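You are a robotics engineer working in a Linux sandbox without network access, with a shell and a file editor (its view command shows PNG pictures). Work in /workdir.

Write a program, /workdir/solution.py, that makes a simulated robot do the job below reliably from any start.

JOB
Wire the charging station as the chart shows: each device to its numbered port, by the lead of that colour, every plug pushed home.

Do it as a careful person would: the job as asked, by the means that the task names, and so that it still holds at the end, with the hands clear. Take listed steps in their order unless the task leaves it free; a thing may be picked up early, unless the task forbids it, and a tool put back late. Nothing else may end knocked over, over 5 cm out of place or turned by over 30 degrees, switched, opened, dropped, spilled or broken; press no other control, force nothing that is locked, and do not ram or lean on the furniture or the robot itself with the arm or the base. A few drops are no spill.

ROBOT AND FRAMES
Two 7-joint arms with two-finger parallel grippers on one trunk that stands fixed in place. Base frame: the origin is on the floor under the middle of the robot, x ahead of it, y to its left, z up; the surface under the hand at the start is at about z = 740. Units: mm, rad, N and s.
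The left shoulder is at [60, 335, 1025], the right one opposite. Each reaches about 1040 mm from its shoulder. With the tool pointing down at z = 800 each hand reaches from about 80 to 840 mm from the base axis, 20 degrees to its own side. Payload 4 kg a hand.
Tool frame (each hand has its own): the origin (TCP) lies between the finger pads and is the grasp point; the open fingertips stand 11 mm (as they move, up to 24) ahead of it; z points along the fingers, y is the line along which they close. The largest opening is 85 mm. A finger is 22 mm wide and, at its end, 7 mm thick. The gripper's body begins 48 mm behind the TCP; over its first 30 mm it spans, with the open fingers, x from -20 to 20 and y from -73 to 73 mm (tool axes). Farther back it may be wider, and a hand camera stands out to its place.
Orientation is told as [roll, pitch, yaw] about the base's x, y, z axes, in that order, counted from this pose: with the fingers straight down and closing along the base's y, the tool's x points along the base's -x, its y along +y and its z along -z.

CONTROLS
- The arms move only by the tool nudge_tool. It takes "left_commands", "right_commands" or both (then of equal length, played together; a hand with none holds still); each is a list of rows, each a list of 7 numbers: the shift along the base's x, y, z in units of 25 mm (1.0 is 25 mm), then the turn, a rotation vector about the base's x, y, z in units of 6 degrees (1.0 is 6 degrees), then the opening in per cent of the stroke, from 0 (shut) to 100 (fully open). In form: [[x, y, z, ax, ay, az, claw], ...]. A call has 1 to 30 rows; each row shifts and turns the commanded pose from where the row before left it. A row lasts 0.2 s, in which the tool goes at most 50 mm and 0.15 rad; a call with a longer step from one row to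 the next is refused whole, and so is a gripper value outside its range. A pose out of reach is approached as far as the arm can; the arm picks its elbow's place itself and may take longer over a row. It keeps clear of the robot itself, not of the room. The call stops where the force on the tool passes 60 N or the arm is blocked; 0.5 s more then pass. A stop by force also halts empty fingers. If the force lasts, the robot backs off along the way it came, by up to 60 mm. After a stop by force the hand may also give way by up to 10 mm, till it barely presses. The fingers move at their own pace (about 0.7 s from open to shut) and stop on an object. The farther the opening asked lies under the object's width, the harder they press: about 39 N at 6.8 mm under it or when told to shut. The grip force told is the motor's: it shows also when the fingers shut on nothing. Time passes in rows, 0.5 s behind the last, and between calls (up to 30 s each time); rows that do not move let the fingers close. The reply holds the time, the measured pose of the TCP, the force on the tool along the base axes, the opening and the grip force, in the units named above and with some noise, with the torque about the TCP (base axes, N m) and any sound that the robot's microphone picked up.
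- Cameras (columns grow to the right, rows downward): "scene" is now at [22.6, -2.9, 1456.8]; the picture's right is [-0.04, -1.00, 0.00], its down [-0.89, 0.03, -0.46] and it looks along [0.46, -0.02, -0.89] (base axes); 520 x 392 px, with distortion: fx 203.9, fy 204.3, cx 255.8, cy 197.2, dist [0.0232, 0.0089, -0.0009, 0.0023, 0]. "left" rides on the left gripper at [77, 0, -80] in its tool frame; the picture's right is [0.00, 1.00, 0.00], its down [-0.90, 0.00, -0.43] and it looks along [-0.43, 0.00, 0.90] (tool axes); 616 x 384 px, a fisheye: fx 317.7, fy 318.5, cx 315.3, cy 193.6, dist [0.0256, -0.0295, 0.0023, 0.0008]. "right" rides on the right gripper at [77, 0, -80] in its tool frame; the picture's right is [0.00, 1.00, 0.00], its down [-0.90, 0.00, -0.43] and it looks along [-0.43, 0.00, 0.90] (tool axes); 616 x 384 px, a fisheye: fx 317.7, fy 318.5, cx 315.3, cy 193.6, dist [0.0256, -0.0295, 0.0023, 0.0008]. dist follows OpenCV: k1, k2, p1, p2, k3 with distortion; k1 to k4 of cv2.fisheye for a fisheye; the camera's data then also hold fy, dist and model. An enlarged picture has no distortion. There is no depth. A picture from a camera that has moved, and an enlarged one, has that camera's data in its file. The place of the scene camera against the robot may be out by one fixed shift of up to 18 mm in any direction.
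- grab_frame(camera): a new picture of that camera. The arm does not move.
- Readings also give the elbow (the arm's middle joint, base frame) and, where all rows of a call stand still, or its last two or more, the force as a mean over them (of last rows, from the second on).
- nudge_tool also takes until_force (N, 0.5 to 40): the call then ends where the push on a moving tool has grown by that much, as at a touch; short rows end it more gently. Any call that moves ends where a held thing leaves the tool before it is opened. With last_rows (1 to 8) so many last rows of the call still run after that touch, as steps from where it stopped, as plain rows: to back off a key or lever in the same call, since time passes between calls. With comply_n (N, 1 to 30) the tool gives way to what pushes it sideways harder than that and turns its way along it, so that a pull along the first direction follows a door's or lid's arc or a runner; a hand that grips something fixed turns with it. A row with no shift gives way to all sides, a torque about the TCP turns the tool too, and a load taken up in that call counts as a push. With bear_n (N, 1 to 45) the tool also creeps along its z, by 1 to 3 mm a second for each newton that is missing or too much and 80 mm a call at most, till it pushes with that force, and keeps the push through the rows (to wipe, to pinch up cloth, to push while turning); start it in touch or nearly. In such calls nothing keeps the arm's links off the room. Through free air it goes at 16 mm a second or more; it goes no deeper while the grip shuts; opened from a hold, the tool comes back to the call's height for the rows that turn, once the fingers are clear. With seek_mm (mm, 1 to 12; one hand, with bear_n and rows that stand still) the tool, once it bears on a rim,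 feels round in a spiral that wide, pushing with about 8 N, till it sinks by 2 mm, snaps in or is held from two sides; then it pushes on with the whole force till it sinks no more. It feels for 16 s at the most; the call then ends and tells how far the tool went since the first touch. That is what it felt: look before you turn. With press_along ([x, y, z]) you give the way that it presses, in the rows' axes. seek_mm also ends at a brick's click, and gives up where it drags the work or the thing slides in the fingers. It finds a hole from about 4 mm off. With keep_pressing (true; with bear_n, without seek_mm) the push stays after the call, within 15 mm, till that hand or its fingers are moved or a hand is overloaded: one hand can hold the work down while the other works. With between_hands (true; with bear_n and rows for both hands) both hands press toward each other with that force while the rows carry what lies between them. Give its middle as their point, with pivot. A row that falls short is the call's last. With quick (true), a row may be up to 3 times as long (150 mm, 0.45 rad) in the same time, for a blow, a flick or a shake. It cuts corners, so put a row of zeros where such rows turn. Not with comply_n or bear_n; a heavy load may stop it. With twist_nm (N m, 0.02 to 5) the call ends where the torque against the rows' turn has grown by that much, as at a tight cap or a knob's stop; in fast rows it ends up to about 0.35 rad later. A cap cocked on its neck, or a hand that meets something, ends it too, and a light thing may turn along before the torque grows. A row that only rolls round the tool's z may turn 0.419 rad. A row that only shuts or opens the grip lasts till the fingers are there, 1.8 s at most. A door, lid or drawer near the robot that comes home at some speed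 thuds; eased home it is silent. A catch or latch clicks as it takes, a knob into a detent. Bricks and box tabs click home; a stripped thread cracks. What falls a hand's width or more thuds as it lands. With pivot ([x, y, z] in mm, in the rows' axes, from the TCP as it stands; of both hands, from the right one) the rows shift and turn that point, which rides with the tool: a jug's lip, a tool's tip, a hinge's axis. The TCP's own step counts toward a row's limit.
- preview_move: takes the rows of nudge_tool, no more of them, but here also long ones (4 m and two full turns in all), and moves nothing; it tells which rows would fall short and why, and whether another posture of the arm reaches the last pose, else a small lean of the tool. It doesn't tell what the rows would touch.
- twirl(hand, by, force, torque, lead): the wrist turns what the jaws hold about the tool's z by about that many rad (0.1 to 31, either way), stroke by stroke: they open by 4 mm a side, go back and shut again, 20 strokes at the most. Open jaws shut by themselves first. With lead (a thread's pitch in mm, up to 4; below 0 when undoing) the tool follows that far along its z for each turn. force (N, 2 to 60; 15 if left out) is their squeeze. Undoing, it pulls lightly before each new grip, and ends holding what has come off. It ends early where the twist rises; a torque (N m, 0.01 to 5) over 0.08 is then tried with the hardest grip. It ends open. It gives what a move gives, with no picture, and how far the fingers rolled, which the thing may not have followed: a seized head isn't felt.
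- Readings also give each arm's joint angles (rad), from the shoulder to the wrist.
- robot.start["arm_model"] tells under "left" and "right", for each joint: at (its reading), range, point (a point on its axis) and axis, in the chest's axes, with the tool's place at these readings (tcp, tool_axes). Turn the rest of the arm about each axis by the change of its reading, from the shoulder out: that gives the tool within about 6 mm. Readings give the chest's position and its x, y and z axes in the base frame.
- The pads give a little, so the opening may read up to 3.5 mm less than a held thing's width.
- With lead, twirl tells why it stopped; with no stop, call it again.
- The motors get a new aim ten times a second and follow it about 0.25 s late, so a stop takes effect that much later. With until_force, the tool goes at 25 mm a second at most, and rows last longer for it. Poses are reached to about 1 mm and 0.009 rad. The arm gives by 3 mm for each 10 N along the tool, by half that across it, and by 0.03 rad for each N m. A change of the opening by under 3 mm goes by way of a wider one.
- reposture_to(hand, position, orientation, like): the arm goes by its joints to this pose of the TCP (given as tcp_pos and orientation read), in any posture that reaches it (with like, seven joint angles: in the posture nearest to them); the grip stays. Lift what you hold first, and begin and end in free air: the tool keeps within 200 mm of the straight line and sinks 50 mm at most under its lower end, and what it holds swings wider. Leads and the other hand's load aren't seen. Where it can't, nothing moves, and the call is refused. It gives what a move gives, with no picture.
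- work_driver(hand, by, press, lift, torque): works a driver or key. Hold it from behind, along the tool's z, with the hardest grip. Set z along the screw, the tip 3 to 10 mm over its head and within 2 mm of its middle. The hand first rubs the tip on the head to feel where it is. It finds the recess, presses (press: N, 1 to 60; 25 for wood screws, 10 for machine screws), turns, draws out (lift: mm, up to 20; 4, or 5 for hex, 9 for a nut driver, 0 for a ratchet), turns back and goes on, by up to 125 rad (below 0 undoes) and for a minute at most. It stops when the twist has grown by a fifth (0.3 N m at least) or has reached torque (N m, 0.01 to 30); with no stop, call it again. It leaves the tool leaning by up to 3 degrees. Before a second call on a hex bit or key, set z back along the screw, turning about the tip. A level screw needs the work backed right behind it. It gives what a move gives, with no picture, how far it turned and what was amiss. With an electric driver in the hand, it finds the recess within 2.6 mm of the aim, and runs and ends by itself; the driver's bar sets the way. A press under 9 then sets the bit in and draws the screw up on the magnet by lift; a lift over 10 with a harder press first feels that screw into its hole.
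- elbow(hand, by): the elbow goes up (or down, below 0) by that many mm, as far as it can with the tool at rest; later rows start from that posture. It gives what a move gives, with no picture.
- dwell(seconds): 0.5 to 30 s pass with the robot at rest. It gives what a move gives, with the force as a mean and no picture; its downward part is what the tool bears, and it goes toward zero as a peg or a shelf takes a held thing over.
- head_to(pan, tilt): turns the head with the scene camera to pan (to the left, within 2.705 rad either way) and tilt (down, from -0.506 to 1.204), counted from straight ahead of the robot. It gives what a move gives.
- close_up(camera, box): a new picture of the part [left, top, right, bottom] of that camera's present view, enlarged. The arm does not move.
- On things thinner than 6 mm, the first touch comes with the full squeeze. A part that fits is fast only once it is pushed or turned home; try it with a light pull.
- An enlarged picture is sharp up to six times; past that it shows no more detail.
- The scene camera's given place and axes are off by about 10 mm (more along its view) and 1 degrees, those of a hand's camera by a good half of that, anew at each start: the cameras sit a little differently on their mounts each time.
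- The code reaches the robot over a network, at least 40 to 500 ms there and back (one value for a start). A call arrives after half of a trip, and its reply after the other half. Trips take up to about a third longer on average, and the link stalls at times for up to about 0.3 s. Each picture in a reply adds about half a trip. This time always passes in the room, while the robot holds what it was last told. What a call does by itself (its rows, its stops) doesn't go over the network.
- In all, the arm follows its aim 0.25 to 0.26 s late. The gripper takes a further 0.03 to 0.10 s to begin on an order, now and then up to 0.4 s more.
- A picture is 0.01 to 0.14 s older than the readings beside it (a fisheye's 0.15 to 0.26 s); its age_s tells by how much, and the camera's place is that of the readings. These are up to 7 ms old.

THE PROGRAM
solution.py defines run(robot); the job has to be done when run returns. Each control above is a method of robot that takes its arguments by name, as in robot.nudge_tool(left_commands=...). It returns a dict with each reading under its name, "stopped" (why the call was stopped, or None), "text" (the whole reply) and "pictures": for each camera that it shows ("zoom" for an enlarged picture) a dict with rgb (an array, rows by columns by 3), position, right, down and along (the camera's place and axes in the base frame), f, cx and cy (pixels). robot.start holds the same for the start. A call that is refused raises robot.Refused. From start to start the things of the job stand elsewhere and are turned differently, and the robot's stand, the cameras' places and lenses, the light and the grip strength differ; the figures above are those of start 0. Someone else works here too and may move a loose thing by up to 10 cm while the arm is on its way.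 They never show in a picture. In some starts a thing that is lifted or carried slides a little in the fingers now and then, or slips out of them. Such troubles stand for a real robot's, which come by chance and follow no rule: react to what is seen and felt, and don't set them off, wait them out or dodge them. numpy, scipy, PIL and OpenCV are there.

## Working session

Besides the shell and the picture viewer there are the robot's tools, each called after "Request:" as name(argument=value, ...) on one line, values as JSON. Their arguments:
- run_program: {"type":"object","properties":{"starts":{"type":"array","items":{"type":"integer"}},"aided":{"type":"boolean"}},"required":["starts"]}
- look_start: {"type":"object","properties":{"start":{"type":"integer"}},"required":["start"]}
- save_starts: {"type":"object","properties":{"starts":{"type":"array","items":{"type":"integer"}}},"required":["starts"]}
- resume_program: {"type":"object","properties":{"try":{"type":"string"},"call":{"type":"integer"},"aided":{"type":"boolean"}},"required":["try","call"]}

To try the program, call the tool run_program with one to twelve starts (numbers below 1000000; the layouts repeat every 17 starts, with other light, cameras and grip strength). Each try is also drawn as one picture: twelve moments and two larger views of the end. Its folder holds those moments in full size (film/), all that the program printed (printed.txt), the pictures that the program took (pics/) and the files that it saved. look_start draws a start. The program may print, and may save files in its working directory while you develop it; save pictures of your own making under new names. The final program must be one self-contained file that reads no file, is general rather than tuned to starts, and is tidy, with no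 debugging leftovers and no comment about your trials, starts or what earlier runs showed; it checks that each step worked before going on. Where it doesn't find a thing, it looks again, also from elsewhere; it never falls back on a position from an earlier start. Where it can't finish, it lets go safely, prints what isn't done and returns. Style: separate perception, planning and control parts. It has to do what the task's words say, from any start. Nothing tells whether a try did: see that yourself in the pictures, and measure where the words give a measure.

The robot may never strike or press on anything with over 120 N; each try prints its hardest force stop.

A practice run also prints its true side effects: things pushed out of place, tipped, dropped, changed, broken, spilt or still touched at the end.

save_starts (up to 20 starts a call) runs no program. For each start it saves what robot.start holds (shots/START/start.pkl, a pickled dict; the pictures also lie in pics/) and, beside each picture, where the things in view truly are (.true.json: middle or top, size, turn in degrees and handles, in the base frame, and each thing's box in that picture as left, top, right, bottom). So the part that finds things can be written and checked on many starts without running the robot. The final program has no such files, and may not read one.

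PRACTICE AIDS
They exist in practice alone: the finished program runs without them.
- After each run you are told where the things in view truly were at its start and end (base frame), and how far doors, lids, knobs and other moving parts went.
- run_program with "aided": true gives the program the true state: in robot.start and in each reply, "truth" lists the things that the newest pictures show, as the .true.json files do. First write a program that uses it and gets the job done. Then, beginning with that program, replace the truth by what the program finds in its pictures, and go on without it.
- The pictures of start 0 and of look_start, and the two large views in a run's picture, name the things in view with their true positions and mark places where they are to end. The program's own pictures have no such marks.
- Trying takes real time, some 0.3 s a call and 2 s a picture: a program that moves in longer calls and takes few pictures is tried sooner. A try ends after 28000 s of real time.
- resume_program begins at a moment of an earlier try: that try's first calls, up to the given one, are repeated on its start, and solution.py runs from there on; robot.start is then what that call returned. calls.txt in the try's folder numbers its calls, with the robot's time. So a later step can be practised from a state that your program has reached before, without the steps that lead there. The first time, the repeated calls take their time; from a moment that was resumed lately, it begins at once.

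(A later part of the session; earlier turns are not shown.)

```bash
cd /workdir && cat dev/p65_plan.py
```

```text
# ----------------------------------------------------------------------------
# Planning
# ----------------------------------------------------------------------------

GRIP_BEHIND = 3.5
BODY_OPENINGS = (24.0, 18.0)
CABLE_OPENINGS = (22.0, 14.0)
SHORT_REACH = 62.0
LEASH = 300.0
CLUTTER_MARGIN = 50.0
# A lead that is laid down by its bend: how far ahead its plugs touch down, and where they come to lie.
TOUCH_DOWN = 260.0
LAID_LENGTH, LAID_HALF_WIDTH = 200.0, 42.0
MOST_LIFTS = 6
# A loose lead that lies on another nearer than this to the fingers is lifted along with it.
SHEDDING = 105.0


@dataclass
class Grip:
    """Where the fingers take a lead.  `yaw` points to the plug's tip; the plug's
    middle is `reach` away.  A crowded grip may put a finger on another cable."""
    end: End
    point: np.ndarray
    yaw: float
    opening: float
    reach: float
    crowded: bool = False

    @property
    def on_body(self):
        return self.reach <= GRIP_BEHIND


@dataclass
class Spot:
    """A place on the table, and the way that the plugs point from there."""
    point: np.ndarray
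    yaw: float


@dataclass
class Move:
    """Takes a lead by a grip to a port, or else to one of some spots.  A lead that
    is taken near its `bend` is lifted whole, and the spots are for the bend."""
    grip: Grip
    port: Port = None
    spots: list = field(default_factory=list)
    bend: Spot = None


def in_frame(points, centre, yaw):
    return (points - centre) @ np.column_stack([heading(yaw), across(yaw)])


def distance_to(things, points):
    return cKDTree(things[:, :2]).query(points[:, :2])[0] if len(things) else np.full(len(points), np.inf)


def distance_to_segments(point, start, ends):
    ways = (ends - start)[:, :2]
    share = np.clip(ways @ (point - start)[:2] / np.maximum((ways ** 2).sum(axis=1), 1e-9), 0, 1)
    return np.linalg.norm(share[:, None] * ways - (point - start)[:2], axis=1)


def fingers_fit(point, yaw, opening, held_width, own, others):
    """Whether the fingers can come down and close there on nothing but the thing between them."""
    def hit(points, inner):
        along, aside = np.abs(in_frame(points, point, yaw)).T
        return np.sum((along < FINGER_WIDTH / 2 + 1.5) & (aside >= inner)
                      & (aside < opening / 2 + FINGER_THICKNESS + 1.5))

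    return hit(own, held_width / 2 + 2.5) + hit(others, 0.0) < 3


def knuckles_clear(station, point, yaw):
    """Whether the wider parts of the hand keep off the devices."""
    return station.local(place(patch((-16, 16), (-45, 45), 100), point, yaw))[:, 0].max() < -4


def body_grip(station, end, own, others, seeming_width):
    point = end.plug.centre - GRIP_BEHIND * heading(end.plug.yaw)
    for opening in BODY_OPENINGS:
        if fingers_fit(point, end.plug.yaw, opening, seeming_width, own, others) \
                and knuckles_clear(station, point, end.plug.yaw):
            return Grip(end, point, end.plug.yaw, opening, GRIP_BEHIND)
    return None


def pinch(station, end, index, own, others, crowded=False):
    """The grip on the cable at a point of an end's line, if there is room for it."""
    forward = end.line[index - 2] - end.line[index + 2]
    point, yaw = end.line[index], np.arctan2(forward[1], forward[0])
    reach = TRACE_STEP * index + (BODY_LENGTH / 2 + 3 if end.plug else 0)
    if knuckles_clear(station, point, yaw) \
            and fingers_fit(point, yaw, CABLE_OPENINGS[-1] + 4, CABLE_WIDTH + 6, own, others):
        return Grip(end, point, yaw, CABLE_OPENINGS[-1], reach, crowded)
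    return None


def cable_grips(station, end, own, others, crowded=False):
    """Places to pinch the cable, from the plug on, some way apart."""
    index = 5 if end.plug else 9
    while index < min(len(end.line) - 3, 0.6 * LEAD_LENGTH / TRACE_STEP):
        grip = pinch(station, end, index, own, others, crowded)
        if grip and station.local(grip.point)[0] > HAND_DEPTH[0]:
            yield grip
            index += 6
        index += 1


def middle_of(ends):
    """The better traced end of a loose lead and the index of the lead's middle on its line, or None."""
    whole = (LEAD_LENGTH + 2 * BODY_LENGTH) / TRACE_STEP
    end = max(ends, key=lambda end: len(end.line))
    if len(end.line) > 0.8 * whole:
        return end, len(end.line) // 2 - (3 if end.plug else 0)
    return (end, int(whole / 2) - 4) if end.plug and len(end.line) > 0.65 * whole else None


def bend_at(line, index):
    inward = line[index - 18] + line[index + 18] - 2 * line[index]
    return Spot(line[index], np.arctan2(inward[1], inward[0]))


def legs_cross(line):
    """Whether a lead touches or crosses itself."""
    near = np.array(list(cKDTree(line[:, :2]).query_pairs(9.0))).reshape(-1, 2)
    return bool(np.any(np.abs(near[:, 0] - near[:, 1]) > 12))


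def reach_from(hand, points):
    return np.linalg.norm(points[..., :2] - SHOULDER[hand], axis=-1)


def reaches_down(hand, points):
    return (reach_from(hand, points) > LOW_REACH[0]) & (reach_from(hand, points) < LOW_REACH[1])


def spread(cost, usable, points, apart, most):
    """The indices of the cheapest usable points that lie some way apart."""
    chosen, usable = [], usable.copy()
    while usable.any() and len(chosen) < most:
        chosen.append(int(np.argmin(np.where(usable, cost, np.inf))))
        usable &= np.linalg.norm(points - points[chosen[-1]], axis=1) > apart
    return chosen


class Planner:
    """Proposes moves, best first.

    A lead goes before those that are wired between its legs, and before those
    that it lies on.  A lead that is far from its ports, or that lies under
    another, is first lifted out by its bend and laid on top, before its ports.
    Where that cannot be done, its plugs go in stages, and a plug that cannot be
    gripped is drawn clear by its cable.  No plug passes its mate, which would
    twist the lead."""

    def __init__(self, station):
        self.station = station
        self.landings = {colour: [] for colour in COLOURS}
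        self.pinches = dict.fromkeys(COLOURS, 0)
        self.misses = dict.fromkeys(COLOURS, 0)
        self.setbacks = []
        self.survey = None

    def note(self, move, spot, worked):
        colour = move.grip.end.colour
        self.pinches[colour] = 0 if move.grip.on_body or move.bend else self.pinches[colour] + 1
        self.misses[colour] = 0 if worked else self.misses[colour] + 1
        if move.bend:
            self.landings[colour].append(spot)
        if not worked:
            self.setbacks.append(move.grip)

    def failures(self, grip):
        return sum(other.end.colour == grip.end.colour and np.linalg.norm(other.point - grip.point) < 10
                   for other in self.setbacks)

    def moves(self, survey):
        self.survey = survey
        loose = [colour for colour in COLOURS if survey.ends[colour]]
        lifts = {colour: self.lifting_moves(colour) for colour in loose}
        for colour in sorted(loose, key=lambda colour: self.effort(colour, lifts[colour])):
            if not self.lies_well(colour):
                for lead in (colour, *self.neighbours(colour)):
                    yield from (move for _, move in lifts[lead])
            yield from self.wiring_moves(colour)
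            yield from self.staging_moves(colour)
            if self.pinches[colour] < 2:
                yield from self.freeing_moves(colour, SHORT_REACH)
            yield from self.wiring_moves(colour, crowded=True)
            yield from self.staging_moves(colour, crowded=True)
            yield from self.freeing_moves(colour, LEAD_LENGTH)

    def effort(self, colour, lifts):
        """The rank of a lead among those that are still to be wired, given the ways to lift it."""
        if len(self.survey.ends[colour]) == 1:
            effort = -1000.0
        elif self.lies_well(colour):
            effort = 0.2 * self.way(colour)
        else:
            effort = min((cost for cost, _ in lifts), default=500.0)
        troubles = sum(grip.end.colour == colour for grip in self.setbacks) + len(self.landings[colour])
        return (effort + 450 * sum(self.encloses(other, colour) for other in self.loose_besides(colour))
                + 150 * max(troubles - 4, 0))

    def encloses(self, outer, inner):
        """Whether the ports of one lead lie on both sides of those of another."""
        first, last = (port.offset for port in self.survey.ports(outer))
        return all((port.offset - first) @ (port.offset - last) < 0 for port in self.survey.ports(inner))

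    def loose_besides(self, colour):
        return [other for other in COLOURS if other != colour and self.survey.ends[other]]

    def before(self, port):
        return self.station.point(port) - 110 * heading(self.station.yaw)

    def landing(self, colour):
        """Where the middle between a lead's plugs had best lie."""
        return np.mean([self.before(port) for port in self.survey.ports(colour)], axis=0)

    def way(self, colour):
        middle = np.mean([end.point for end in self.survey.ends[colour]], axis=0)
        return np.linalg.norm((middle - self.landing(colour))[:2])

    def neighbours(self, colour):
        """The leads that lie on a lead or close to its loose plugs, unless lifting them has not helped."""
        plugs = np.array([end.point for end in self.survey.ends[colour]])
        return [other for other in self.loose_besides(colour) if len(self.landings[other]) < 3
                and (other in self.on_top_of(colour) or distance_to(self.survey.lead_points[other], plugs).min() < 22)]

    def on_top_of(self, colour):
        return {other for end in self.survey.ends[colour] for _, other in self.survey.table.coverings(colour, end.line)}

    def lies_well(self, colour):
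        """Whether a lead can be wired from where it lies."""
        ends = self.survey.ends[colour]
        if not all(self.plug_grip(end) for end in ends):
            return False
        return len(ends) == 1 or (
            all(np.cos(end.plug.yaw - self.station.yaw) > 0.6 for end in ends) and self.way(colour) < 115
            and not legs_cross(ends[0].line) and self.misses[colour] < 2 and not self.on_top_of(colour))

    def surroundings(self, colour):
        points = self.survey.lead_points
        return points[colour], np.vstack([self.survey.fixtures, *(points[c] for c in COLOURS if c != colour)])

    def plug_grip(self, end, crowded=False):
        """The grip on an end's plug, if there is room for it; a crowded one does not heed the cables."""
        if end.plug is None or distance_to(self.survey.clutter, end.point[None])[0] < 20:
            return None
        own, others = (np.empty((0, 3)), self.survey.fixtures) if crowded else self.surroundings(end.colour)
        grip = body_grip(self.station, end, own, others, BODY_WIDTH + BODY_HEIGHT)
        return replace(grip, crowded=crowded) if grip and self.failures(grip) < 2 else None

    def cable_pinches(self, end):
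        """Ways to take an end by its cable, the best first."""
        own, others = self.surroundings(end.colour)
        clear = cable_grips(self.station, end, own, np.vstack([others, self.survey.clutter]))
        crowded = cable_grips(self.station, end, own[:0], np.vstack([self.survey.fixtures, self.survey.clutter]), True)
        return [grip for grip in (*clear, *crowded) if not self.failures(grip)][:4]

    def lifting_moves(self, colour):
        """Moves that lift a lead by its bend and lay it down before its ports, as (cost, move), the best first."""
        ends = self.survey.ends[colour]
        found = len(ends) == 2 and len(self.landings[colour]) < MOST_LIFTS and middle_of(ends)
        if not found:
            return []
        end, middle = found
        bend, landings, moves = bend_at(end.line, middle), {}, []
        for cost, grip in self.bend_grips(end, middle):
            hands = tuple(hand for hand in HANDS if reaches_down(hand, grip.point))
            if hands and hands not in landings:
                landings[hands] = self.landing_spots(colour, hands)
            if landings.get(hands):
                costs, spots = zip(*landings[hands])
                moves.append((cost + costs[0], Move(grip, spots=list(spots), bend=bend)))
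        return sorted(moves, key=lambda entry: entry[0])

    def bend_grips(self, end, middle):
        """Pinches near the middle of a lead and away from the loose leads that lie on it, as (cost, grip)."""
        own, others = self.surroundings(end.colour)
        others = np.vstack([others, self.survey.clutter])
        loads = [index for index, other in self.survey.table.coverings(end.colour, end.line)
                 if len(self.survey.ends[other]) == 2]

        def cost(index):
            clear = TRACE_STEP * min((abs(index - load) for load in loads), default=np.inf)
            return 0.4 * (index - middle) ** 2 + 10 * max(SHEDDING - clear, 0)

        grips = {}
        for index in sorted(range(middle - 16, middle + 17), key=cost):
            grip = all(abs(index - other) > 3 for other in grips) and pinch(self.station, end, index, own, others)
            if grip and not self.failures(grip):
                grips[index] = grip
        return [(cost(index), grip) for index, grip in grips.items()]

    def landing_spots(self, colour, hands):
        """Spots for a bend that leave its plugs clear and near their ports and other leads free, as (cost, spot)."""
        survey, station = self.survey, self.station
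        local = patch((HAND_DEPTH[0] + 2, -190), (-WORK_HALF_WIDTH + 90, WORK_HALF_WIDTH - 90), 8.0)
        turns = np.repeat(np.linspace(-0.9, 0.9, 13), len(local))
        bends = station.on_table(np.tile(local, (13, 1)))
        forward, leftward = (np.array([axis(station.yaw + turn) for turn in turns]) for axis in (heading, across))
        middles, touch_downs = bends + LAID_LENGTH * forward, bends + TOUCH_DOWN * forward
        usable = np.any([reaches_down(hand, bends) & (reach_from(hand, touch_downs) < HIGH_REACH)
                         for hand in hands], axis=0) & (station.local(touch_downs)[:, 0] < -30)

        things = self.surroundings(colour)[1]
        loose = np.vstack([things[:0], *(survey.lead_points[other] for other in self.loose_besides(colour))])
        cost = np.linalg.norm((middles - self.landing(colour))[:, :2], axis=1) + 60 * np.abs(turns)
        cost += 300 * np.maximum(np.abs(turns) - 0.5, 0) + 3 * np.maximum(30 - distance_to(things, bends), 0)
        for earlier in self.landings[colour]:
            cost += 2 * np.maximum(16 - np.linalg.norm(bends - earlier.point, axis=1), 0)
        for side in (-LAID_HALF_WIDTH * leftward, LAID_HALF_WIDTH * leftward):
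            room = distance_to(things, middles + side)
            cost += 6 * np.maximum(36 - room, 0)
            usable &= room > 18
            for ahead in np.linspace(25, TOUCH_DOWN, 6):
                leg = bends + ahead * forward + side
                usable &= distance_to(survey.clutter, leg) > 25
                cost += 6 * (distance_to(loose, leg) < 25)
        return [(cost[index], Spot(bends[index], station.yaw + turns[index]))
                for index in spread(cost, usable, np.hstack([bends, touch_downs]), 40, 6)]

    def anchor(self, end):
        """Where the other end of a lead is."""
        return ([other.point for other in self.survey.ends[end.colour] if other is not end]
                + [self.station.point(port) for port in self.survey.ports(end.colour, True)])[0]

    def port_for(self, end):
        """The free port on the end's own side of its lead."""
        leftward = across(self.station.yaw)
        side = (end.point - self.anchor(end)) @ leftward
        return max(self.survey.ports(end.colour, False), key=lambda port: side * port.offset @ leftward)

    def kept_apart(self, end, points):
        """How far points lie to the end's own side of its mate."""
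        port = self.port_for(end)
        other = next(other for other in self.survey.ports(end.colour) if other is not port)
        return (points - self.anchor(end)) @ unit(port.offset - other.offset)

    def wiring_moves(self, colour, crowded=False):
        """Moves that plug an end in; first the one whose mate is drawn to where it has more room."""
        moves, things = [], self.surroundings(colour)[1]
        forward, leftward = heading(self.station.yaw), across(self.station.yaw)
        for end in self.survey.ends[colour]:
            grip, port = self.plug_grip(end, crowded), self.port_for(end)
            seat = self.station.point(port) - BODY_LENGTH / 2 * forward
            span = np.linalg.norm(seat - self.anchor(end))
            if grip and span < LEASH and self.kept_apart(end, seat) > 15:
                way = seat - end.point
                mate = self.anchor(end) + 0.4 * (way @ forward) * forward + 0.7 * (way @ leftward) * leftward
                room = distance_to(things, np.array([mate, mate - 30 * forward])).min()
                moves.append((0.3 * span + 3 * max(45 - room, 0) + 150 * self.failures(grip), Move(grip, port)))
        return [move for _, move in sorted(moves, key=lambda entry: entry[0])]

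    def staging_moves(self, colour, crowded=False):
        """Moves that lay a plug nearer to its port, or turn it so that the hand there can take it."""
        moves = []
        for end in self.survey.ends[colour]:
            grip, wanted = self.plug_grip(end, crowded), self.before(self.port_for(end))
            spots = self.free_spots(grip, wanted) if grip else []
            if spots:
                gain = np.linalg.norm((grip.point - wanted)[:2]) - np.linalg.norm((spots[0].point - wanted)[:2])
                moves.append((gain, Move(grip, spots=spots)))
        blocked = len(moves) < len(self.survey.ends[colour])
        return [move for gain, move in sorted(moves, key=lambda entry: -entry[0]) if gain > 40 or not blocked]

    def freeing_moves(self, colour, longest):
        """Moves that take a plug by its cable, at most so far from it, to where it can be gripped."""
        moves = []
        for end in self.survey.ends[colour]:
            wanted = 0.6 * end.point + 0.4 * self.before(self.port_for(end))
            for grip in self.cable_pinches(end):
                cost = grip.reach + 1000 * grip.crowded + 2000 * (self.plug_grip(end) is not None)
                if grip.reach < longest and (cost < 1000 or longest > SHORT_REACH):
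                    spots = self.free_spots(grip, wanted) if grip.reach < SHORT_REACH else []
                    moves.append((cost, Move(grip, spots=spots or self.drawing_spots(grip))))
        return [move for _, move in sorted(moves, key=lambda entry: entry[0])]

    def within_bounds(self, grip, points):
        """Which points a grip may be taken to: over bare table, and not so far as to pull the other plug out."""
        depth, aside = self.station.local(points).T
        usable = (depth > HAND_DEPTH[0]) & (depth < HAND_DEPTH[1]) & (np.abs(aside) < WORK_HALF_WIDTH - 40)
        for port in self.survey.ports(grip.end.colour, True):
            usable &= np.linalg.norm(points - self.station.point(port), axis=1) < LEASH + 50 - grip.reach
        return usable & (distance_to(self.survey.clutter, points) > CLUTTER_MARGIN)

    def drawing_spots(self, grip):
        """Spots to which a cable is pulled so that its plug follows."""
        yaws = grip.yaw + np.array([0.0, 0.6, -0.6, 1.2, -1.2, 1.8, -1.8])
        points = np.array([grip.point - 70 * heading(yaw) for yaw in yaws])
        return [Spot(point, grip.yaw + (yaw - grip.yaw) / 2)
                for point, yaw, usable in zip(points, yaws, self.within_bounds(grip, points)) if usable]

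    def free_spots(self, grip, wanted):
        """Spots that leave a grip's plug lying clear, those that leave it near `wanted` first."""
        survey, station, end = self.survey, self.station, grip.end
        local = patch(PLUG_DEPTH, (-WORK_HALF_WIDTH + 40, WORK_HALF_WIDTH - 40), 8.0)
        middles = station.on_table(local)
        halfway = int(LEAD_LENGTH / TRACE_STEP / 2)
        bend = end.line[min(halfway, len(end.line) - 1)]
        ahead, aside = in_frame(middles, bend, station.yaw).T
        yaws = station.yaw + np.clip(np.arctan2(aside, np.maximum(ahead, 100)), -0.4, 0.4)
        headings = np.array([heading(yaw) for yaw in yaws])
        points = middles - grip.reach * headings

        things = np.vstack([self.surroundings(end.colour)[1], end.line[halfway + 20:], self.anchor(end)])
        room = distance_to(things, middles)
        cost = np.linalg.norm((middles - wanted)[:, :2], axis=1) + 5 * np.maximum(40 - room, 0)
        cost += 2 * np.maximum(22 - distance_to(things, middles - 32 * headings), 0)
        cost += np.maximum(PLUG_DEPTH[0] + 60 - local[:, 0], 0)
        for other in (other for ends in survey.ends.values() for other in ends if other is not end):
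            cost += 60 * (distance_to_segments(other.point, bend, middles) < 24)
            if other.colour != end.colour:
                cost += 25 * np.any([distance_to_segments(at, bend, middles) < 9 for at in other.line[::4]], axis=0)

        span = max(LEASH - 15, np.linalg.norm(end.point - self.anchor(end)) - 30)
        usable = (room > 27) & self.within_bounds(grip, points) & (np.linalg.norm(middles - end.point, axis=1) > 20)
        usable &= (np.linalg.norm(middles - self.anchor(end), axis=1) < span) & (self.kept_apart(end, middles) > 40)
        usable &= distance_to(survey.clutter, middles) > CLUTTER_MARGIN
        return [Spot(points[index], yaws[index]) for index in spread(cost, usable, points, 45, 6)]
```

```bash
cd /workdir && cat dev/build.sh; cat dev/mont.py; cat dev/p80_job.py
```

```text
#!/bin/bash
# build.sh [extra files]: concatenates the parts (and extras) into solution.py
cd /workdir
python3 - "$@" <<'P'
import sys,glob
parts=[open(f).read().strip('\n') for f in sorted(glob.glob('dev/p[0-9]*_*.py'))+sys.argv[1:]]
open('solution.py','w').write('\n\n\n'.join(parts)+'\n')
P
python3 -m py_compile solution.py && wc -l solution.py
import cv2, numpy as np, sys
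def mont(ims, cols, out, labels=None, scale=1.0):
    h=max(i.shape[0] for i in ims); w=max(i.shape[1] for i in ims)
    rows=[]
    for r in range(0,len(ims),cols):
        hh=max(i.shape[0] for i in ims[r:r+cols])
        row=np.zeros((hh,w*cols,3),np.uint8)
        for k,i in enumerate(ims[r:r+cols]):
            row[:i.shape[0],k*w:k*w+i.shape[1]]=i
            if labels: cv2.putText(row,str(labels[r+k]),(k*w+4,18),0,0.6,(0,255,255),1)
        rows.append(row)
    m=np.vstack(rows)
    if scale!=1: m=cv2.resize(m,None,fx=scale,fy=scale,interpolation=cv2.INTER_AREA if scale<1 else cv2.INTER_CUBIC)
    cv2.imwrite(out,m)
if __name__=='__main__':
    d=sys.argv[1]; cols=int(sys.argv[2]); sc=float(sys.argv[3]); names=sys.argv[4:]
    import glob
    fs=[glob.glob(f'{d}/pics/{n}*.png')[0] for n in names]
    mont([cv2.imread(f) for f in fs],cols,'/workdir/tmp/a.png',names,sc)

# ----------------------------------------------------------------------------
# Control: finding the station
# ----------------------------------------------------------------------------

HEAD_POSES = ((0.0, 1.0), (0.25, 0.9), (-0.25, 0.9), (0.0, 1.15), (0.0, 0.75))
# Viewpoints of a left hand: distance, elevation, and the tool's yaw, pitch and roll.
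CHARGER_VIEWPOINTS = ((200, 0.62, 0.0, -0.55, 0.0), (185, 0.75, -0.25, -0.35, 0.0), (185, 0.75, 0.55, -0.35, 0.0),
                      (185, 0.75, 0.0, -0.35, -0.3), (180, 0.86, 0.0, -0.08, 0.0))
DEVICE_VIEWPOINTS = ((175, 0.9, 0.0, -0.1, 0.0), (200, 0.55, 0.0, -0.6, 0.0), (190, 0.7, 0.3, -0.4, 0.0))


def face_corners(middle, yaw, width, height):
    return [middle + left * width / 2 * across(yaw) + up * height / 2 * UP for left in (-1, 1) for up in (-1, 1)]


def sight_charger(rig):
    """Finds the charger's ports with the scene camera; returns the close-up and their pixels in it."""
    for pan, tilt in HEAD_POSES:
        rig.turn_head(pan, tilt)
        area = rig.scene_close_up(place(patch((-230, 230), (-400, 400), 500), np.array([600, 0, TABLE_Z]), 0.0))
        for middle, yaw in charger_candidates(area)[:3]:
            view = rig.scene_close_up(place(patch((-90, 90), (-150, 150), 500), middle, yaw))
            for guess in sorted(STATION_YAWS, key=lambda guess: abs(guess - yaw / 2)):
                pixels = find_charger_ports(view, middle, guess, 45)
                if pixels is not None:
                    return view, pixels
    raise Trouble("the charger was not found")


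def look_from(arm, target, station_yaw, viewpoint, width):
    """A close-up of the upright face round a target, or None if the arm cannot get to the viewpoint."""
    distance, elevation, yaw, pitch, roll = viewpoint
    yaw = station_yaw + arm.side * yaw
    lens = target - distance * (np.cos(elevation) * heading(yaw) - np.sin(elevation) * UP)
    goal = pose(lens - tool_axes(arm.side * roll, pitch, yaw) @ CAMERA_IN_TOOL, yaw, pitch, arm.side * roll)
    if not arm.reaches(goal) or arm.move(goal, settle=2):
        return None
    return arm.look(face_corners(target, station_yaw, width, 90))


def calibrate_hand(arm, middle, yaw):
    """Corrects the hand camera's mount from several views of the charger; returns its ports' middle and yaw."""
    sightings = []
    for viewpoint in CHARGER_VIEWPOINTS:
        view = look_from(arm, middle, yaw, viewpoint, 190 if sightings else 230)
        pixels = view and find_charger_ports(view, middle, yaw, 15 if sightings else 45)
        if pixels is not None:
            if not sightings:
                middle, yaw = row_pose(view, pixels)
            sightings.append((view, pixels))
    for count in range(len(sightings), 2, -1):
        fits = [fit_charger(some, middle, yaw) for some in combinations(sightings, count)]
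        fitted_middle, fitted_yaw, mount, miss = min(fits, key=lambda fit: fit[-1])
        if miss < 1.5:
            arm.mount = mount
            return fitted_middle, fitted_yaw
    raise Trouble(f"the {arm.name} hand did not get a clear sight of the charger")


def find_device_ports(arm, middle, yaw):
    """The ports on the arm's side of the charger as (offset from `middle`, the device's colour)."""
    target = middle + arm.side * (CHARGER_SIZE[1] / 2 + STATION_HALF_WIDTH) / 2 * across(yaw)
    width = STATION_HALF_WIDTH - CHARGER_SIZE[1] / 2
    groups = []
    for viewpoint in DEVICE_VIEWPOINTS:
        view = look_from(arm, target, yaw, viewpoint, width + 20)
        for point, contrast in find_slots(view, target, yaw, (22, width), 6) if view else []:
            if contrast > 0.4:
                group = next((g for g in groups if abs((g[0][1] - point) @ across(yaw)) < 5), None)
                groups.append([(view, point)]) if group is None else group.append((view, point))
    ports = []
    for group in groups:
        if len(group) > 1:
            views, points = zip(*group)
            point, miss = triangulate(views, points)
            if miss < 1.5 and abs(point[2] - middle[2]) < 4:
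                point = np.mean([view.hit(view.project(p), middle, UP) for view, p in group], axis=0)
                ports.append((point - middle, face_colour(views[-1], point, yaw)))
    return ports


def find_wires(rig, middle, yaw):
    """Reads the chart, turning the head if need be."""
    home = rig.head
    try:
        for pan, tilt in (home, *HEAD_POSES[1:]):
            rig.turn_head(pan, tilt)
            for width in (720, 520):
                view = rig.scene_close_up(face_corners(chart_grid(middle, yaw).middle, yaw, width, 300))
                wires = read_chart(view, middle, yaw)
                if wires:
                    return wires
        raise Trouble("the chart could not be read")
    finally:
        rig.turn_head(*home)


def find_station(rig):
    """Measures all ports, reads the chart and registers the scene camera against the hands."""
    for arm in rig.arms.values():
        arm.park()
    view, pixels = sight_charger(rig)
    middle, yaw = row_pose(view, pixels)
    middles, devices = {}, []
    for arm in rig.arms.values():
        arm.claw = 100.0
        middle, yaw = calibrate_hand(arm, middle, yaw)
        middles[arm.name] = middle
        devices += find_device_ports(arm, middle, yaw)
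        arm.park()
    if len(devices) != len(COLOURS):
        raise Trouble(f"{len(devices)} device ports were found")
    devices.sort(key=lambda device: -device[0] @ across(yaw))
    leftward = devices[0][0] - devices[-1][0]
    station = Station(middles, float(np.arctan2(-leftward[0], leftward[1])), [])
    rig.scene_mount = fit_mount(view, pixels, port_row(station.middle, station.yaw, CHARGER_PITCH))

    wires = find_wires(rig, station.middle, station.yaw)
    numbered = port_row(np.zeros(3), station.yaw, CHARGER_PITCH)
    for wire, device in zip(wires, match_devices(wires, [shade for _, shade in devices])):
        station.ports += [Port(f"the charger's port {wire.number}", wire.colour, numbered[wire.number - 1]),
                          Port(f"device {device + 1} from the left", wire.colour, devices[device][0])]
    return station


def take_survey(rig, station):
    near, far = WORK_DEPTH
    halves = [sorted((-side * 30, side * (WORK_HALF_WIDTH + 10))) for side in SIDE.values()]
    views = [rig.scene_close_up(station.on_table(patch((near, far + 45), half, 900))) for half in halves]
    return Survey(station, views)


# ----------------------------------------------------------------------------
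# Control: handling the plugs
# ----------------------------------------------------------------------------

HOVER_Z = TABLE_Z + 120.0
CARRY_Z = TABLE_Z + 80.0
GRIP_Z = TABLE_Z + FINGER_REACH + 1.3
STAND_OFF = 12.0
TIP_AHEAD = BODY_LENGTH / 2 + NOSE_LENGTH
THINNEST = 0.5
TUG = 5.0
SEATING_FORCE = 6.0
PORT_OPENING = 21.0
TIPPING_ROLL = 0.8
# A lead held by its bend: the rise at which it hangs free, the way up as (share of the shift, rise),
# and the way down as (distance ahead of its spot, rise).
HANGING = 255.0
WAY_UP = ((0.0, 20), (0.27, 110), (0.82, 220))
WAY_DOWN = ((TOUCH_DOWN, 230), (200, 208), (130, 185), (70, 140), (25, 80), (3, 30), (0, 9))


def at_height(place_, z):
    """A point or a pose, moved up or down to z."""
    return np.array([*place_[:2], z, *place_[3:]])


class Handler:
    """Carries out moves with one arm."""

    def __init__(self, arm, station):
        self.arm, self.rig, self.station = arm, arm.rig, station
        self.grey = np.full(3, 120.0)
        self.below = GRIP_Z - TABLE_Z - BODY_HEIGHT / 2
        self.tipping_side = arm.side

    @property
    def holding(self):
        return self.arm.claw == 0 and self.arm.width > THINNEST

    # The poses of a move

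    def hover_pose(self, point, yaw):
        return pose(at_height(point + 47 * heading(yaw), HOVER_Z), yaw)

    def port_pose(self, port, depth, rise=0.0):
        """The hand with a held plug's tip `depth` inside the port."""
        ahead = (depth - TIP_AHEAD - GRIP_BEHIND) * heading(self.station.yaw)
        return pose(self.station.point(port, self.arm.name) + ahead + (self.below + rise) * UP, self.station.yaw)

    def laying_poses(self, grip, spot, turn):
        """Down on to a spot; a plug that is held by its cable is drawn straight on the way."""
        drag = (0.0 if grip.on_body else min(grip.reach, 50.0)) * heading(spot.yaw)
        return [pose(at_height(spot.point + share * drag, z), self.arm.wrist_yaw(spot.yaw + turn))
                for share, z in ((1.0, CARRY_Z), (0.6, GRIP_Z + 16), (0.0, GRIP_Z + 8))]

    def overhead(self, spot):
        """A point over the legs of a lead whose bend is at a spot, drawn in to where the hand gets high up."""
        shoulder = np.append(SHOULDER[self.arm.name], spot.point[2])
        away = spot.point + 110 * heading(spot.yaw) - shoulder
        return shoulder + unit(away) * min(np.linalg.norm(away), HIGH_REACH - 20)

    def flight(self, point, yaw, bend, spot):
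        """The poses that lift a lead which is held at a point near its bend, and those that lay it down on a spot."""
        turn, off_middle = wrap(spot.yaw - bend.yaw), (point - bend.point) * [1, 1, 0]
        goal = spot.point + Rotation.from_rotvec(turn * UP).apply(off_middle)
        top, shift = HANGING + np.linalg.norm(off_middle), self.overhead(bend) - point
        up = [(point + share * shift, rise) for share, rise in (*WAY_UP, (1.0, top))]
        down = [(self.overhead(spot), top)]
        down += [(goal + ahead * heading(spot.yaw), rise) for ahead, rise in ((TOUCH_DOWN, top), *WAY_DOWN)]
        return [[pose(at_height(at, GRIP_Z + rise), course) for at, rise in way]
                for way, course in ((up, yaw), (down, yaw + turn))]

    def turns(self, move):
        """The turns of the hand against a grip that suit a move, the easiest for the wrist first."""
        return sorted((0.0,) if move.port else (0.0, np.pi),
                      key=lambda turn: abs(self.arm.wrist_yaw(move.grip.yaw + turn) - self.arm.side))

    def can_do(self, move, spot, turn):
        yaw = self.arm.wrist_yaw(move.grip.yaw + turn)
        tighter = yaw - self.arm.side * 0.1
        way = [self.hover_pose(move.grip.point, yaw), pose(at_height(move.grip.point, GRIP_Z - 5), tighter),
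               pose(at_height(move.grip.point, CARRY_Z), yaw)]
        if move.port:
            return self.arm.reaches(*way, self.port_pose(move.port, -45, 30), self.port_pose(move.port, 24))
        if move.bend:
            up, down = self.flight(move.grip.point, yaw, move.bend, spot)
            return self.arm.reaches(*way[:2], *up, *down, at_height(down[-1], GRIP_Z - 5))
        return self.arm.reaches(*way, *self.laying_poses(move.grip, spot, turn))

    # Taking hold

    def look_down(self, point, yaw, size):
        """A fine map of the surroundings of a point, from right above it."""
        if not self.arm.approach(self.hover_pose(point, yaw), settle=2):
            raise Trouble(f"the {self.arm.name} arm was stopped on its way")
        view = self.arm.look(place(patch((-size / 2, size / 2), (-size / 2, size / 2), size), point, yaw))
        self.grey = table_grey(view.rgb)
        return TableMap(plan_grid(point, yaw, (size, size), 2.5), [view], 0.45)

    def check_grip(self, grip, turn, fixtures):
        """Looks at the lead from above and returns the grip as it has to be now."""
        colour = grip.end.colour
        level = TABLE_Z + (BODY_HEIGHT - 1 if grip.on_body else CABLE_WIDTH / 2)
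        table = self.look_down(at_height(grip.point, level), self.arm.wrist_yaw(grip.yaw + turn), 100)
        points = {other: table.points_of(other, 0.4 if grip.on_body else 0.6)[::4] for other in COLOURS}
        own, others = points.pop(colour), np.vstack([fixtures, *points.values()])
        if grip.on_body:
            plugs = [plug for plug in table.plugs(colour) if np.linalg.norm(plug.centre - grip.end.point) < 18]
            plug = min(plugs, key=lambda plug: np.linalg.norm(plug.centre - grip.end.point), default=None)
            if plug is None or np.cos(plug.yaw - grip.yaw) < 0.85:
                raise Trouble(f"the {colour} plug is not where it was seen")
            end = End(colour, plug, grip.end.line)
            forced = Grip(end, plug.centre - GRIP_BEHIND * heading(plug.yaw), plug.yaw, BODY_OPENINGS[-1], GRIP_BEHIND)
            grip = body_grip(self.station, end, own, others, BODY_WIDTH + 1) or (forced if grip.crowded else None)
        else:
            near = own[np.linalg.norm((own - grip.point)[:, :2], axis=1) < 10]
            if len(near) < 20:
                raise Trouble(f"the {colour} cable is not where it was seen")
            point = near.mean(axis=0)
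            grip = next((replace(grip, point=point, opening=opening) for opening in CABLE_OPENINGS
                         if fingers_fit(point, grip.yaw, opening, CABLE_WIDTH + 6, own, others)),
                        replace(grip, point=point) if grip.crowded else None)
        if grip is None:
            raise Trouble(f"there is no room for the fingers at the {colour} lead")
        return grip

    def feel_down(self, goal):
        """Goes down towards a pose, and on till something is touched; returns whether it was."""
        near = shifted(goal, 9 * UP)
        return bool(self.arm.aim[2] > near[2] and self.arm.move(near, step=5, until_force=3)
                    or self.arm.move(shifted(goal, -9 * UP), step=1.5, until_force=3))

    def take(self, grip, turn):
        """Closes the fingers on the lead, their tips just off the table.  Returns
        whether the plug is held squarely enough for a port."""
        arm = self.arm
        over = pose(at_height(grip.point, CARRY_Z), arm.aim[5] + wrap(grip.yaw + turn - arm.aim[5]))
< truncated lines 299-306 >
...  arm.set_opening(0)
        self.below = arm.measured[2] - surface - BODY_HEIGHT / 2
        low, high = (BODY_HEIGHT - 2, BODY_WIDTH + 1.4) if grip.on_body else (THINNEST, CABLE_WIDTH + 2)
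        if not low < arm.width < high:
            arm.set_opening(max(grip.opening, arm.width + 5))
            raise Trouble(f"the fingers did not close on the {grip.end.colour} lead alone")
        return touched and surface < TABLE_Z + 2.5 and arm.width > BODY_WIDTH - 1.5

    # Laying down

    def carry(self, *waypoints):
        """Lifts what is held, away from the ports, and moves on with it; stops if the lead tugs."""
        start = self.arm.aim
        if self.station.local(start[:3])[0] > -50:
            start = shifted(start, 8 * UP - 20 * heading(self.station.yaw))
        self.arm.go(start, at_height(start, CARRY_Z), *waypoints, step=20, until_force=TUG)

    def lay(self, grip, spot, turn):
        arm = self.arm
        if not grip.on_body and self.station.local(grip.point)[0] > HAND_DEPTH[0] + 55:
            arm.go(shifted(arm.aim, 8 * UP - 35 * heading(grip.yaw)), step=20, until_force=TUG)
        self.carry(*self.laying_poses(grip, spot, turn))
        if grip.on_body and arm.width < (BODY_HEIGHT + BODY_WIDTH) / 2:
            self.tip_over()
        else:
            self.put_down()

    def lift_over(self, grip, bend, spot):
        """Lifts a lead by its bend till it hangs free, and lays it out straight; returns whether it got to the spot.
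        A lead that tugs goes back down the slant that it came up: lowered on to itself, it would kink."""
        arm = self.arm
        up, down = self.flight(grip.point, arm.aim[5], bend, spot)
        free = arm.approach(*up, step=20, until_force=TUG)
        if free:
            arm.approach(*down[:2], step=25, settle=4)
        way = down[2:] if free else [stage for stage in up[::-1] if stage[2] < arm.aim[2]]
        if way and arm.move(*way, step=18) == OUT_OF_REACH:
            arm.approach(way[-1], step=18)
        if not self.holding:
            raise Trouble(f"the {grip.end.colour} lead slipped out of the fingers")
        self.put_down()
        self.leave(grip.end.colour)
        return free

    def leave(self, colour):
        """Rises from a bend that was laid down.  A narrow loop may cling to a finger; then that turns edgeways."""
        arm, laid = self.arm, self.arm.aim
        point = at_height(laid[:3], TABLE_Z + CABLE_WIDTH / 2)
        for turn in (1.4, -1.4, 0.0):
            self.rise()
            if distance_to(self.look_down(point, laid[5], 80).points_of(colour, 0.6), point[None])[0] < 20:
                return
            low = at_height(laid, GRIP_Z + 10)
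            turned = pose(low[:3], laid[5] + turn)
            if arm.reaches(low, turned):
                arm.go(at_height(laid, HOVER_Z), low, turned, step=20, until_force=TUG)

    def put_down(self):
        self.feel_down(at_height(self.arm.aim, GRIP_Z))
        self.arm.set_opening(self.arm.width + 12)

    def tip_over(self):
        """Lets go of a plug that is held on its edge, so far rolled that it falls flat."""
        arm = self.arm
        for side in (self.tipping_side, -self.tipping_side):
            rolled = pose(at_height(arm.aim[:3] - side * 15 * across(arm.aim[5]), GRIP_Z + 20), arm.aim[5],
                          roll=side * TIPPING_ROLL)
            if arm.reaches(rolled, at_height(rolled, GRIP_Z - 5)):
                self.tipping_side = -side
                arm.go(at_height(arm.aim, GRIP_Z + 20), rolled)
                self.feel_down(at_height(rolled, GRIP_Z))
                arm.go(shifted(arm.aim, 4 * UP))
                arm.set_opening(arm.width + 10)
                arm.move(shifted(arm.aim, 20 * hand_axes(arm.aim)[:, 2]), step=5, until_force=TUG)
                return
        self.put_down()

    def rise(self):
        """Lifts the hand, and opens it wide as soon as it is above the cables, so that nothing stays in it."""
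        arm = self.arm
        if arm.aim[2] < CARRY_Z:
            arm.move(at_height(arm.aim, arm.aim[2] + 22), step=5, until_force=3)
        arm.set_opening(max(arm.width, 46))
        arm.move(pose(at_height(arm.aim[:3], max(arm.aim[2], HOVER_Z)), arm.aim[5]), step=25)

    def withdraw(self):
        """Lifts the hand clear, laying down first what it may still hold, and parks it."""
        arm = self.arm
        if self.holding:
            depth = self.station.local(arm.aim[:3])[0]
            if depth > -85:
                arm.move(shifted(arm.aim, -(85 + depth) * heading(self.station.yaw)), step=5, until_force=2 * TUG)
            self.put_down()
        self.rise()
        arm.park()

    # Plugging in

    def see_hold(self, colour):
        hand = self.arm.measured
        ahead, left, up = hand_axes(hand).T
        view = self.arm.look([hand[:3] + x * ahead + y * left - self.below * up for x in (-28, 55) for y in (-16, 16)])
        return view, measure_hold(view, hand, colour, self.below, self.grey)

    def line_up(self, port):
        """Sees the plug and the port in one picture.  Returns the pose that
        puts the tip in the port's mouth, or None if the plug sits badly."""
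        arm, yaw = self.arm, self.station.yaw
        view, hold = self.see_hold(port.colour)
        if hold is None or not -0.16 < hold.pitch < 0.2 or not -4 < hold.ahead - GRIP_BEHIND < 5.5:
            return None
        mouth = at_height(self.station.point(port, arm.name), TABLE_Z + PORT_RISE)
        for point, contrast in find_slots(view, mouth, yaw, (15, 20), 1):
            if contrast > 0.3:
                mouth = view.hit(view.project(point), mouth, UP)
        tilt = hold.pitch if abs(hold.pitch) > 0.05 else 0.0
        tip = np.array([hold.ahead + TIP_AHEAD * np.cos(tilt), hold.left, -hold.below - TIP_AHEAD * np.sin(tilt)])
        return pose(mouth - hand_axes(pose(mouth, yaw, -tilt)) @ tip, yaw, -tilt)

    def depth(self, mouth):
        return float((self.arm.measured[:3] - mouth[:3]) @ heading(self.station.yaw))

    def push_home(self, mouth):
        """Pushes till the plug snaps in or stands firm at its full depth; returns whether it did."""
        self.rig.sounds.clear()
        for force in (16.0, 21.0):
            way = (14 + 0.7 * force) * heading(self.station.yaw)
            self.arm.move(shifted(self.arm.aim, way), step=1.0, until_force=force)
            if self.rig.heard("snap"):
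                return self.bear_on()
            if self.depth(mouth) < 2.5:
                return False
        return self.depth(mouth) > NOSE_LENGTH - 1.0 and self.bear_on()

    def bear_on(self):
        """Holds the plug against the bottom of its port, ready for the fingers to open; returns whether it is there."""
        forward = heading(self.station.yaw)
        for _ in range(6):
            self.arm.move(shifted(self.arm.aim, 1.5 * forward), settle=3)
            if self.arm.reading("ft_force") @ forward < -SEATING_FORCE:
                return True
        return False

    def release(self):
        """Opens the fingers while they bear on the plug, and then takes the push off."""
        held = self.arm.measured
        self.arm.set_opening(max(PORT_OPENING, self.arm.width + 6))
        self.arm.move(shifted(held, -heading(self.station.yaw)))

    def insert(self, port):
        """Brings the held plug to the port and pushes it home; returns whether that worked."""
        arm, forward = self.arm, heading(self.station.yaw)
        centring = 0.25 * ((arm.camera().origin - arm.measured[:3]) @ across(arm.aim[5])) * across(self.station.yaw)
        self.carry(self.port_pose(port, -45, 30), self.port_pose(port, -STAND_OFF - 12))
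        arm.go(shifted(self.port_pose(port, -STAND_OFF), centring), step=6, settle=2)
        for rise in (0.0, 1.7, -1.7):
            mouth = self.line_up(port)
            if mouth is None:
                return False
            mouth = shifted(mouth, rise * UP)
            arm.go(shifted(mouth, -5 * forward), step=4, settle=2)
            error = (arm.aim - arm.measured)[:3]
            arm.go(shifted(arm.aim, 2 * forward + error - (error @ forward) * forward), step=2)
            if self.push_home(mouth):
                return True
            arm.go(shifted(mouth, -STAND_OFF * forward + centring - rise * UP), step=4, settle=2)
        return False

    # Whole moves

    def carry_out(self, move, spot, turn, planner):
        """Returns whether the move did what it was meant to."""
        self.arm.claw = move.grip.opening / STROKE * 100
        grip = self.check_grip(move.grip, turn, planner.survey.fixtures)
        square = self.take(grip, turn)
        if move.bend:
            return self.lift_over(grip, move.bend, spot)
        if move.port and square and self.insert(move.port):
            self.release()
            move.port.home = True
            return True
        if move.port:
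            spot = next((spot for spot in planner.free_spots(move.grip, planner.before(move.port))
                         if self.arm.reaches(*self.laying_poses(grip, spot, turn))), None)
            if spot is None:
                raise Trouble("there is no room to lay the plug down")
        self.lay(grip, spot, turn)
        return move.port is None

    def inspect(self, port):
        """The plug in a port as seen from above, or None."""
        yaw = self.station.yaw
        seat = self.station.point(port, self.arm.name) - BODY_LENGTH / 2 * heading(yaw)
        table = self.look_down(seat + (BODY_HEIGHT / 2 - 1) * UP, yaw, 80)
        fitting = [plug for plug in table.plugs(port.colour)
                   if np.linalg.norm((plug.centre - seat)[:2]) < 14 and np.cos(plug.yaw - yaw) > 0.85]
        return fitting[0] if fitting else None

    def make_sure(self, port):
        """Looks at a plug in its port and presses it home once more.  One that will not go home stays in the hand."""
        arm, yaw = self.arm, self.station.yaw
        arm.claw = PORT_OPENING / STROKE * 100
        plug = self.inspect(port)
        if plug is None:
            port.home = False
            raise Trouble(f"no {port.colour} plug shows in {port.name}")
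        gap = (self.station.point(port, arm.name) - plug.centre) @ heading(yaw) - BODY_LENGTH / 2
        port.home = port.home and gap < 1.5 and abs(wrap(plug.yaw - yaw)) < 0.1
        grip = pose(at_height(plug.centre - GRIP_BEHIND * heading(yaw), GRIP_Z + PORT_RISE - BODY_HEIGHT / 2), yaw)
        arm.go(shifted(grip, 60 * UP), shifted(grip, 25 * UP), step=25)
        arm.go(grip, step=4, settle=1, until_force=3)
        arm.set_opening(0)
        if abs(arm.width - BODY_WIDTH) < 2.5:
            mouth = shifted(grip, (gap - NOSE_LENGTH - 1.0) * heading(yaw))
            port.home = self.bear_on() if port.home else self.push_home(mouth)
            if not port.home:
                raise Trouble(f"the {port.colour} plug does not go home in {port.name}")
        self.release()
        self.rise()


# ----------------------------------------------------------------------------
# The job
# ----------------------------------------------------------------------------

MOST_SEARCHES = 3
MOST_STEPS = 60


def attempt(action, *arguments):
    """Runs an action and returns its result, or False if it ran into trouble or a picture made no sense."""
    try:
        return action(*arguments)
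    except (Trouble, ValueError, IndexError) as trouble:
        print(f"Setback: {trouble}.")
        return False


class Job:
    """Shares the planner's moves out between the hands."""

    def __init__(self, rig, station):
        self.rig, self.station = rig, station
        self.planner = Planner(station)
        self.handlers = [Handler(arm, station) for arm in rig.arms.values()]
        self.other_views = list(HEAD_POSES[1:])
        self.checked = False

    def nearest_first(self, *points):
        return sorted(self.handlers, key=lambda handler: max(
            np.linalg.norm(point[:2] - SHOULDER[handler.arm.name]) for point in points))

    def choose(self, survey):
        """The planner's best move that a hand can reach, as (handler, move, spot, turn of the hand)."""
        for move in self.planner.moves(survey):
            for spot in [None] if move.port else move.spots:
                goal = self.station.point(move.port) if move.port else spot.point
                for handler in self.nearest_first(move.grip.point, goal):
                    for turn in handler.turns(move):
                        if handler.can_do(move, spot, turn):
                            return handler, move, spot, turn
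        return None

    def check_ports(self, ports):
        for handler in self.handlers:
            own = [port for port in ports if self.nearest_first(self.station.point(port))[0] is handler]
            for port in sorted(own, key=lambda port: -handler.arm.side * port.offset @ across(self.station.yaw)):
                if attempt(handler.make_sure, port) is False:
                    attempt(handler.withdraw)
            attempt(handler.arm.park)

    def step(self):
        """Looks and does one thing; returns whether all plugs have been seen to be home, or nothing is left to try."""
        survey = take_survey(self.rig, self.station)
        if all(port.home for port in self.station.ports):
            if self.checked:
                return True
            self.check_ports(self.station.ports)
            self.checked = True
            return False
        self.checked = False
        unsure = [port for port in self.station.ports if port.occupied and not port.home]
        choice = attempt(self.choose, survey)
        if choice:
            handler, move, spot, turn = choice
            self.planner.note(move, spot, attempt(handler.carry_out, move, spot, turn, self.planner))
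            attempt(handler.withdraw)
        elif unsure:
            self.check_ports(unsure)
        elif self.other_views:
            self.rig.turn_head(*self.other_views.pop(0))
            self.planner.setbacks.clear()
        else:
            return True
        return False

    def work(self):
        """Returns the ports whose plugs are not home in the end."""
        for _ in range(MOST_STEPS):
            if attempt(self.step):
                break
        for handler in self.handlers:
            if handler.holding:
                attempt(handler.withdraw)
        return [port for port in self.station.ports if not port.home]


def run(robot):
    rig = Rig(robot)
    for _ in range(MOST_SEARCHES):
        station = attempt(find_station, rig)
        if station:
            undone = [f"the {port.colour} plug is not home in {port.name}" for port in Job(rig, station).work()]
            break
    else:
        for arm in rig.arms.values():
            attempt(arm.park)
        undone = ["the station was not made out, so nothing is wired"]
    print(f"Not done: {'; '.join(undone)}." if undone else "All eight plugs are home.")
```

```bash
cd /workdir && cat runs/034_start316/printed.txt; ls runs/034_start316; ls runs/034_start316/film; ls runs/034_start316/pics | grep png | tr '\n' ' '; grep -n "" runs/034_start316/calls.txt | sed -n '275,305p' | cut -c1-220
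```

```text
Not done: the red plug is not home in the charger's port 2; the red plug is not home in device 1 from the left.
calls.txt
film
film.png
pics
printed.txt
solution.py
00_0s.png
01_30s.png
02_52s.png
03_84s.png
04_138s.png
05_178s.png
06_256s.png
07_321s.png
08_449s.png
09_622s.png
10_653s.png
11_662s.png
000_left.png 000_right.png 000_scene.png 008_scene.png 009_zoom.png 010_zoom.png 014_zoom.png 017_zoom.png 021_zoom.png 024_zoom.png 028_zoom.png 031_zoom.png 035_zoom.png 038_zoom.png 043_zoom.png 047_zoom.png 050_zoom.png 054_zoom.png 057_zoom.png 061_zoom.png 065_zoom.png 068_zoom.png 070_zoom.png 072_zoom.png 073_zoom.png 077_zoom.png 097_zoom.png 102_zoom.png 103_zoom.png 107_zoom.png 117_zoom.png 131_zoom.png 132_zoom.png 136_zoom.png 145_zoom.png 150_zoom.png 164_zoom.png 165_zoom.png 169_zoom.png 187_zoom.png 193_zoom.png 194_zoom.png 199_zoom.png 216_zoom.png 221_zoom.png 222_zoom.png 225_zoom.png 234_zoom.png 240_zoom.png 254_zoom.png 255_zoom.png 258_zoom.png 267_zoom.png 280_zoom.png 281_zoom.png 284_zoom.png 301_zoom.png 302_zoom.png 307_zoom.png 323_zoom.png 327_zoom.png 328_zoom.png 332_zoom.png 340_zoom.png 354_zoom.png 355_zoom.png 358_zoom.png 367_zoom.png 379_zoom.png 380_zoom.png 383_scene.png 384_zoom.png 385_zoom.png 388_scene.png 389_zoom.png 390_zoom.png 393_scene.png 394_zoom.png 395_zoom.png 398_scene.png 399_zoom.png 400_zoom.png 275:275 544.9 s nudge_tool
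276:276 546.6 s nudge_tool
277:277 547.9 s nudge_tool
278:278 549.3 s nudge_tool
279:279 549.5 s close_up
280:280 551.0 s nudge_tool
281:281 551.9 s nudge_tool
282:282 555.5 s nudge_tool
283:283 555.6 s close_up
284:284 555.9 s close_up
285:285 557.1 s preview_move
286:286 560.8 s nudge_tool
287:287 560.9 s close_up
288:288 562.9 s nudge_tool
289:289 564.8 s nudge_tool
290:290 567.2 s nudge_tool
291:291 568.1 s nudge_tool
292:292 569.6 s nudge_tool
293:293 575.9 s nudge_tool
294:294 577.5 s nudge_tool
295:295 577.7 s close_up
296:296 579.3 s nudge_tool
297:297 580.4 s nudge_tool
298:298 585.3 s nudge_tool
299:299 586.7 s nudge_tool
300:300 588.2 s nudge_tool
301:301 589.7 s nudge_tool
302:302 591.6 s nudge_tool
303:303 592.5 s nudge_tool
304:304 594.9 s nudge_tool
305:305 596.4 s nudge_tool
```

```bash
cd /workdir && grep -n "close_up" runs/034_start316/calls.txt | sed -n '20,75p' | awk '{print $1,$2}' | tr '\n' ';'; echo; python3 dev/mont.py runs/034_start316 3 0.6 164 169 187 193 199 216 221 254 280 284 301 307
```

```text
60:60 67.9;61:61 68.2;64:64 76.4;79:79 117.4;83:83 123.2;84:84 123.4;87:87 131.5;95:95 149.6;107:107 170.1;108:108 170.3;111:111 177.7;119:119 195.8;124:124 204.3;136:136 225.6;137:137 225.8;140:140 235.1;155:155 276.8;160:160 288.4;161:161 288.6;166:166 295.7;181:181 337.9;185:185 346.5;186:186 346.8;189:189 354.7;197:197 372.5;202:202 381.3;215:215 404.6;216:216 404.8;219:219 411.0;227:227 427.6;239:239 449.3;240:240 449.7;243:243 456.5;258:258 500.1;259:259 500.4;264:264 507.2;279:279 549.5;283:283 555.6;284:284 555.9;287:287 560.9;295:295 577.7;308:308 601.8;309:309 602.1;312:312 606.9;320:320 623.5;332:332 645.5;333:333 645.8;337:337 649.3;338:338 649.6;342:342 653.5;343:343 653.7;347:347 657.3;348:348 657.6;352:352 661.2;353:353 661.4;
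```

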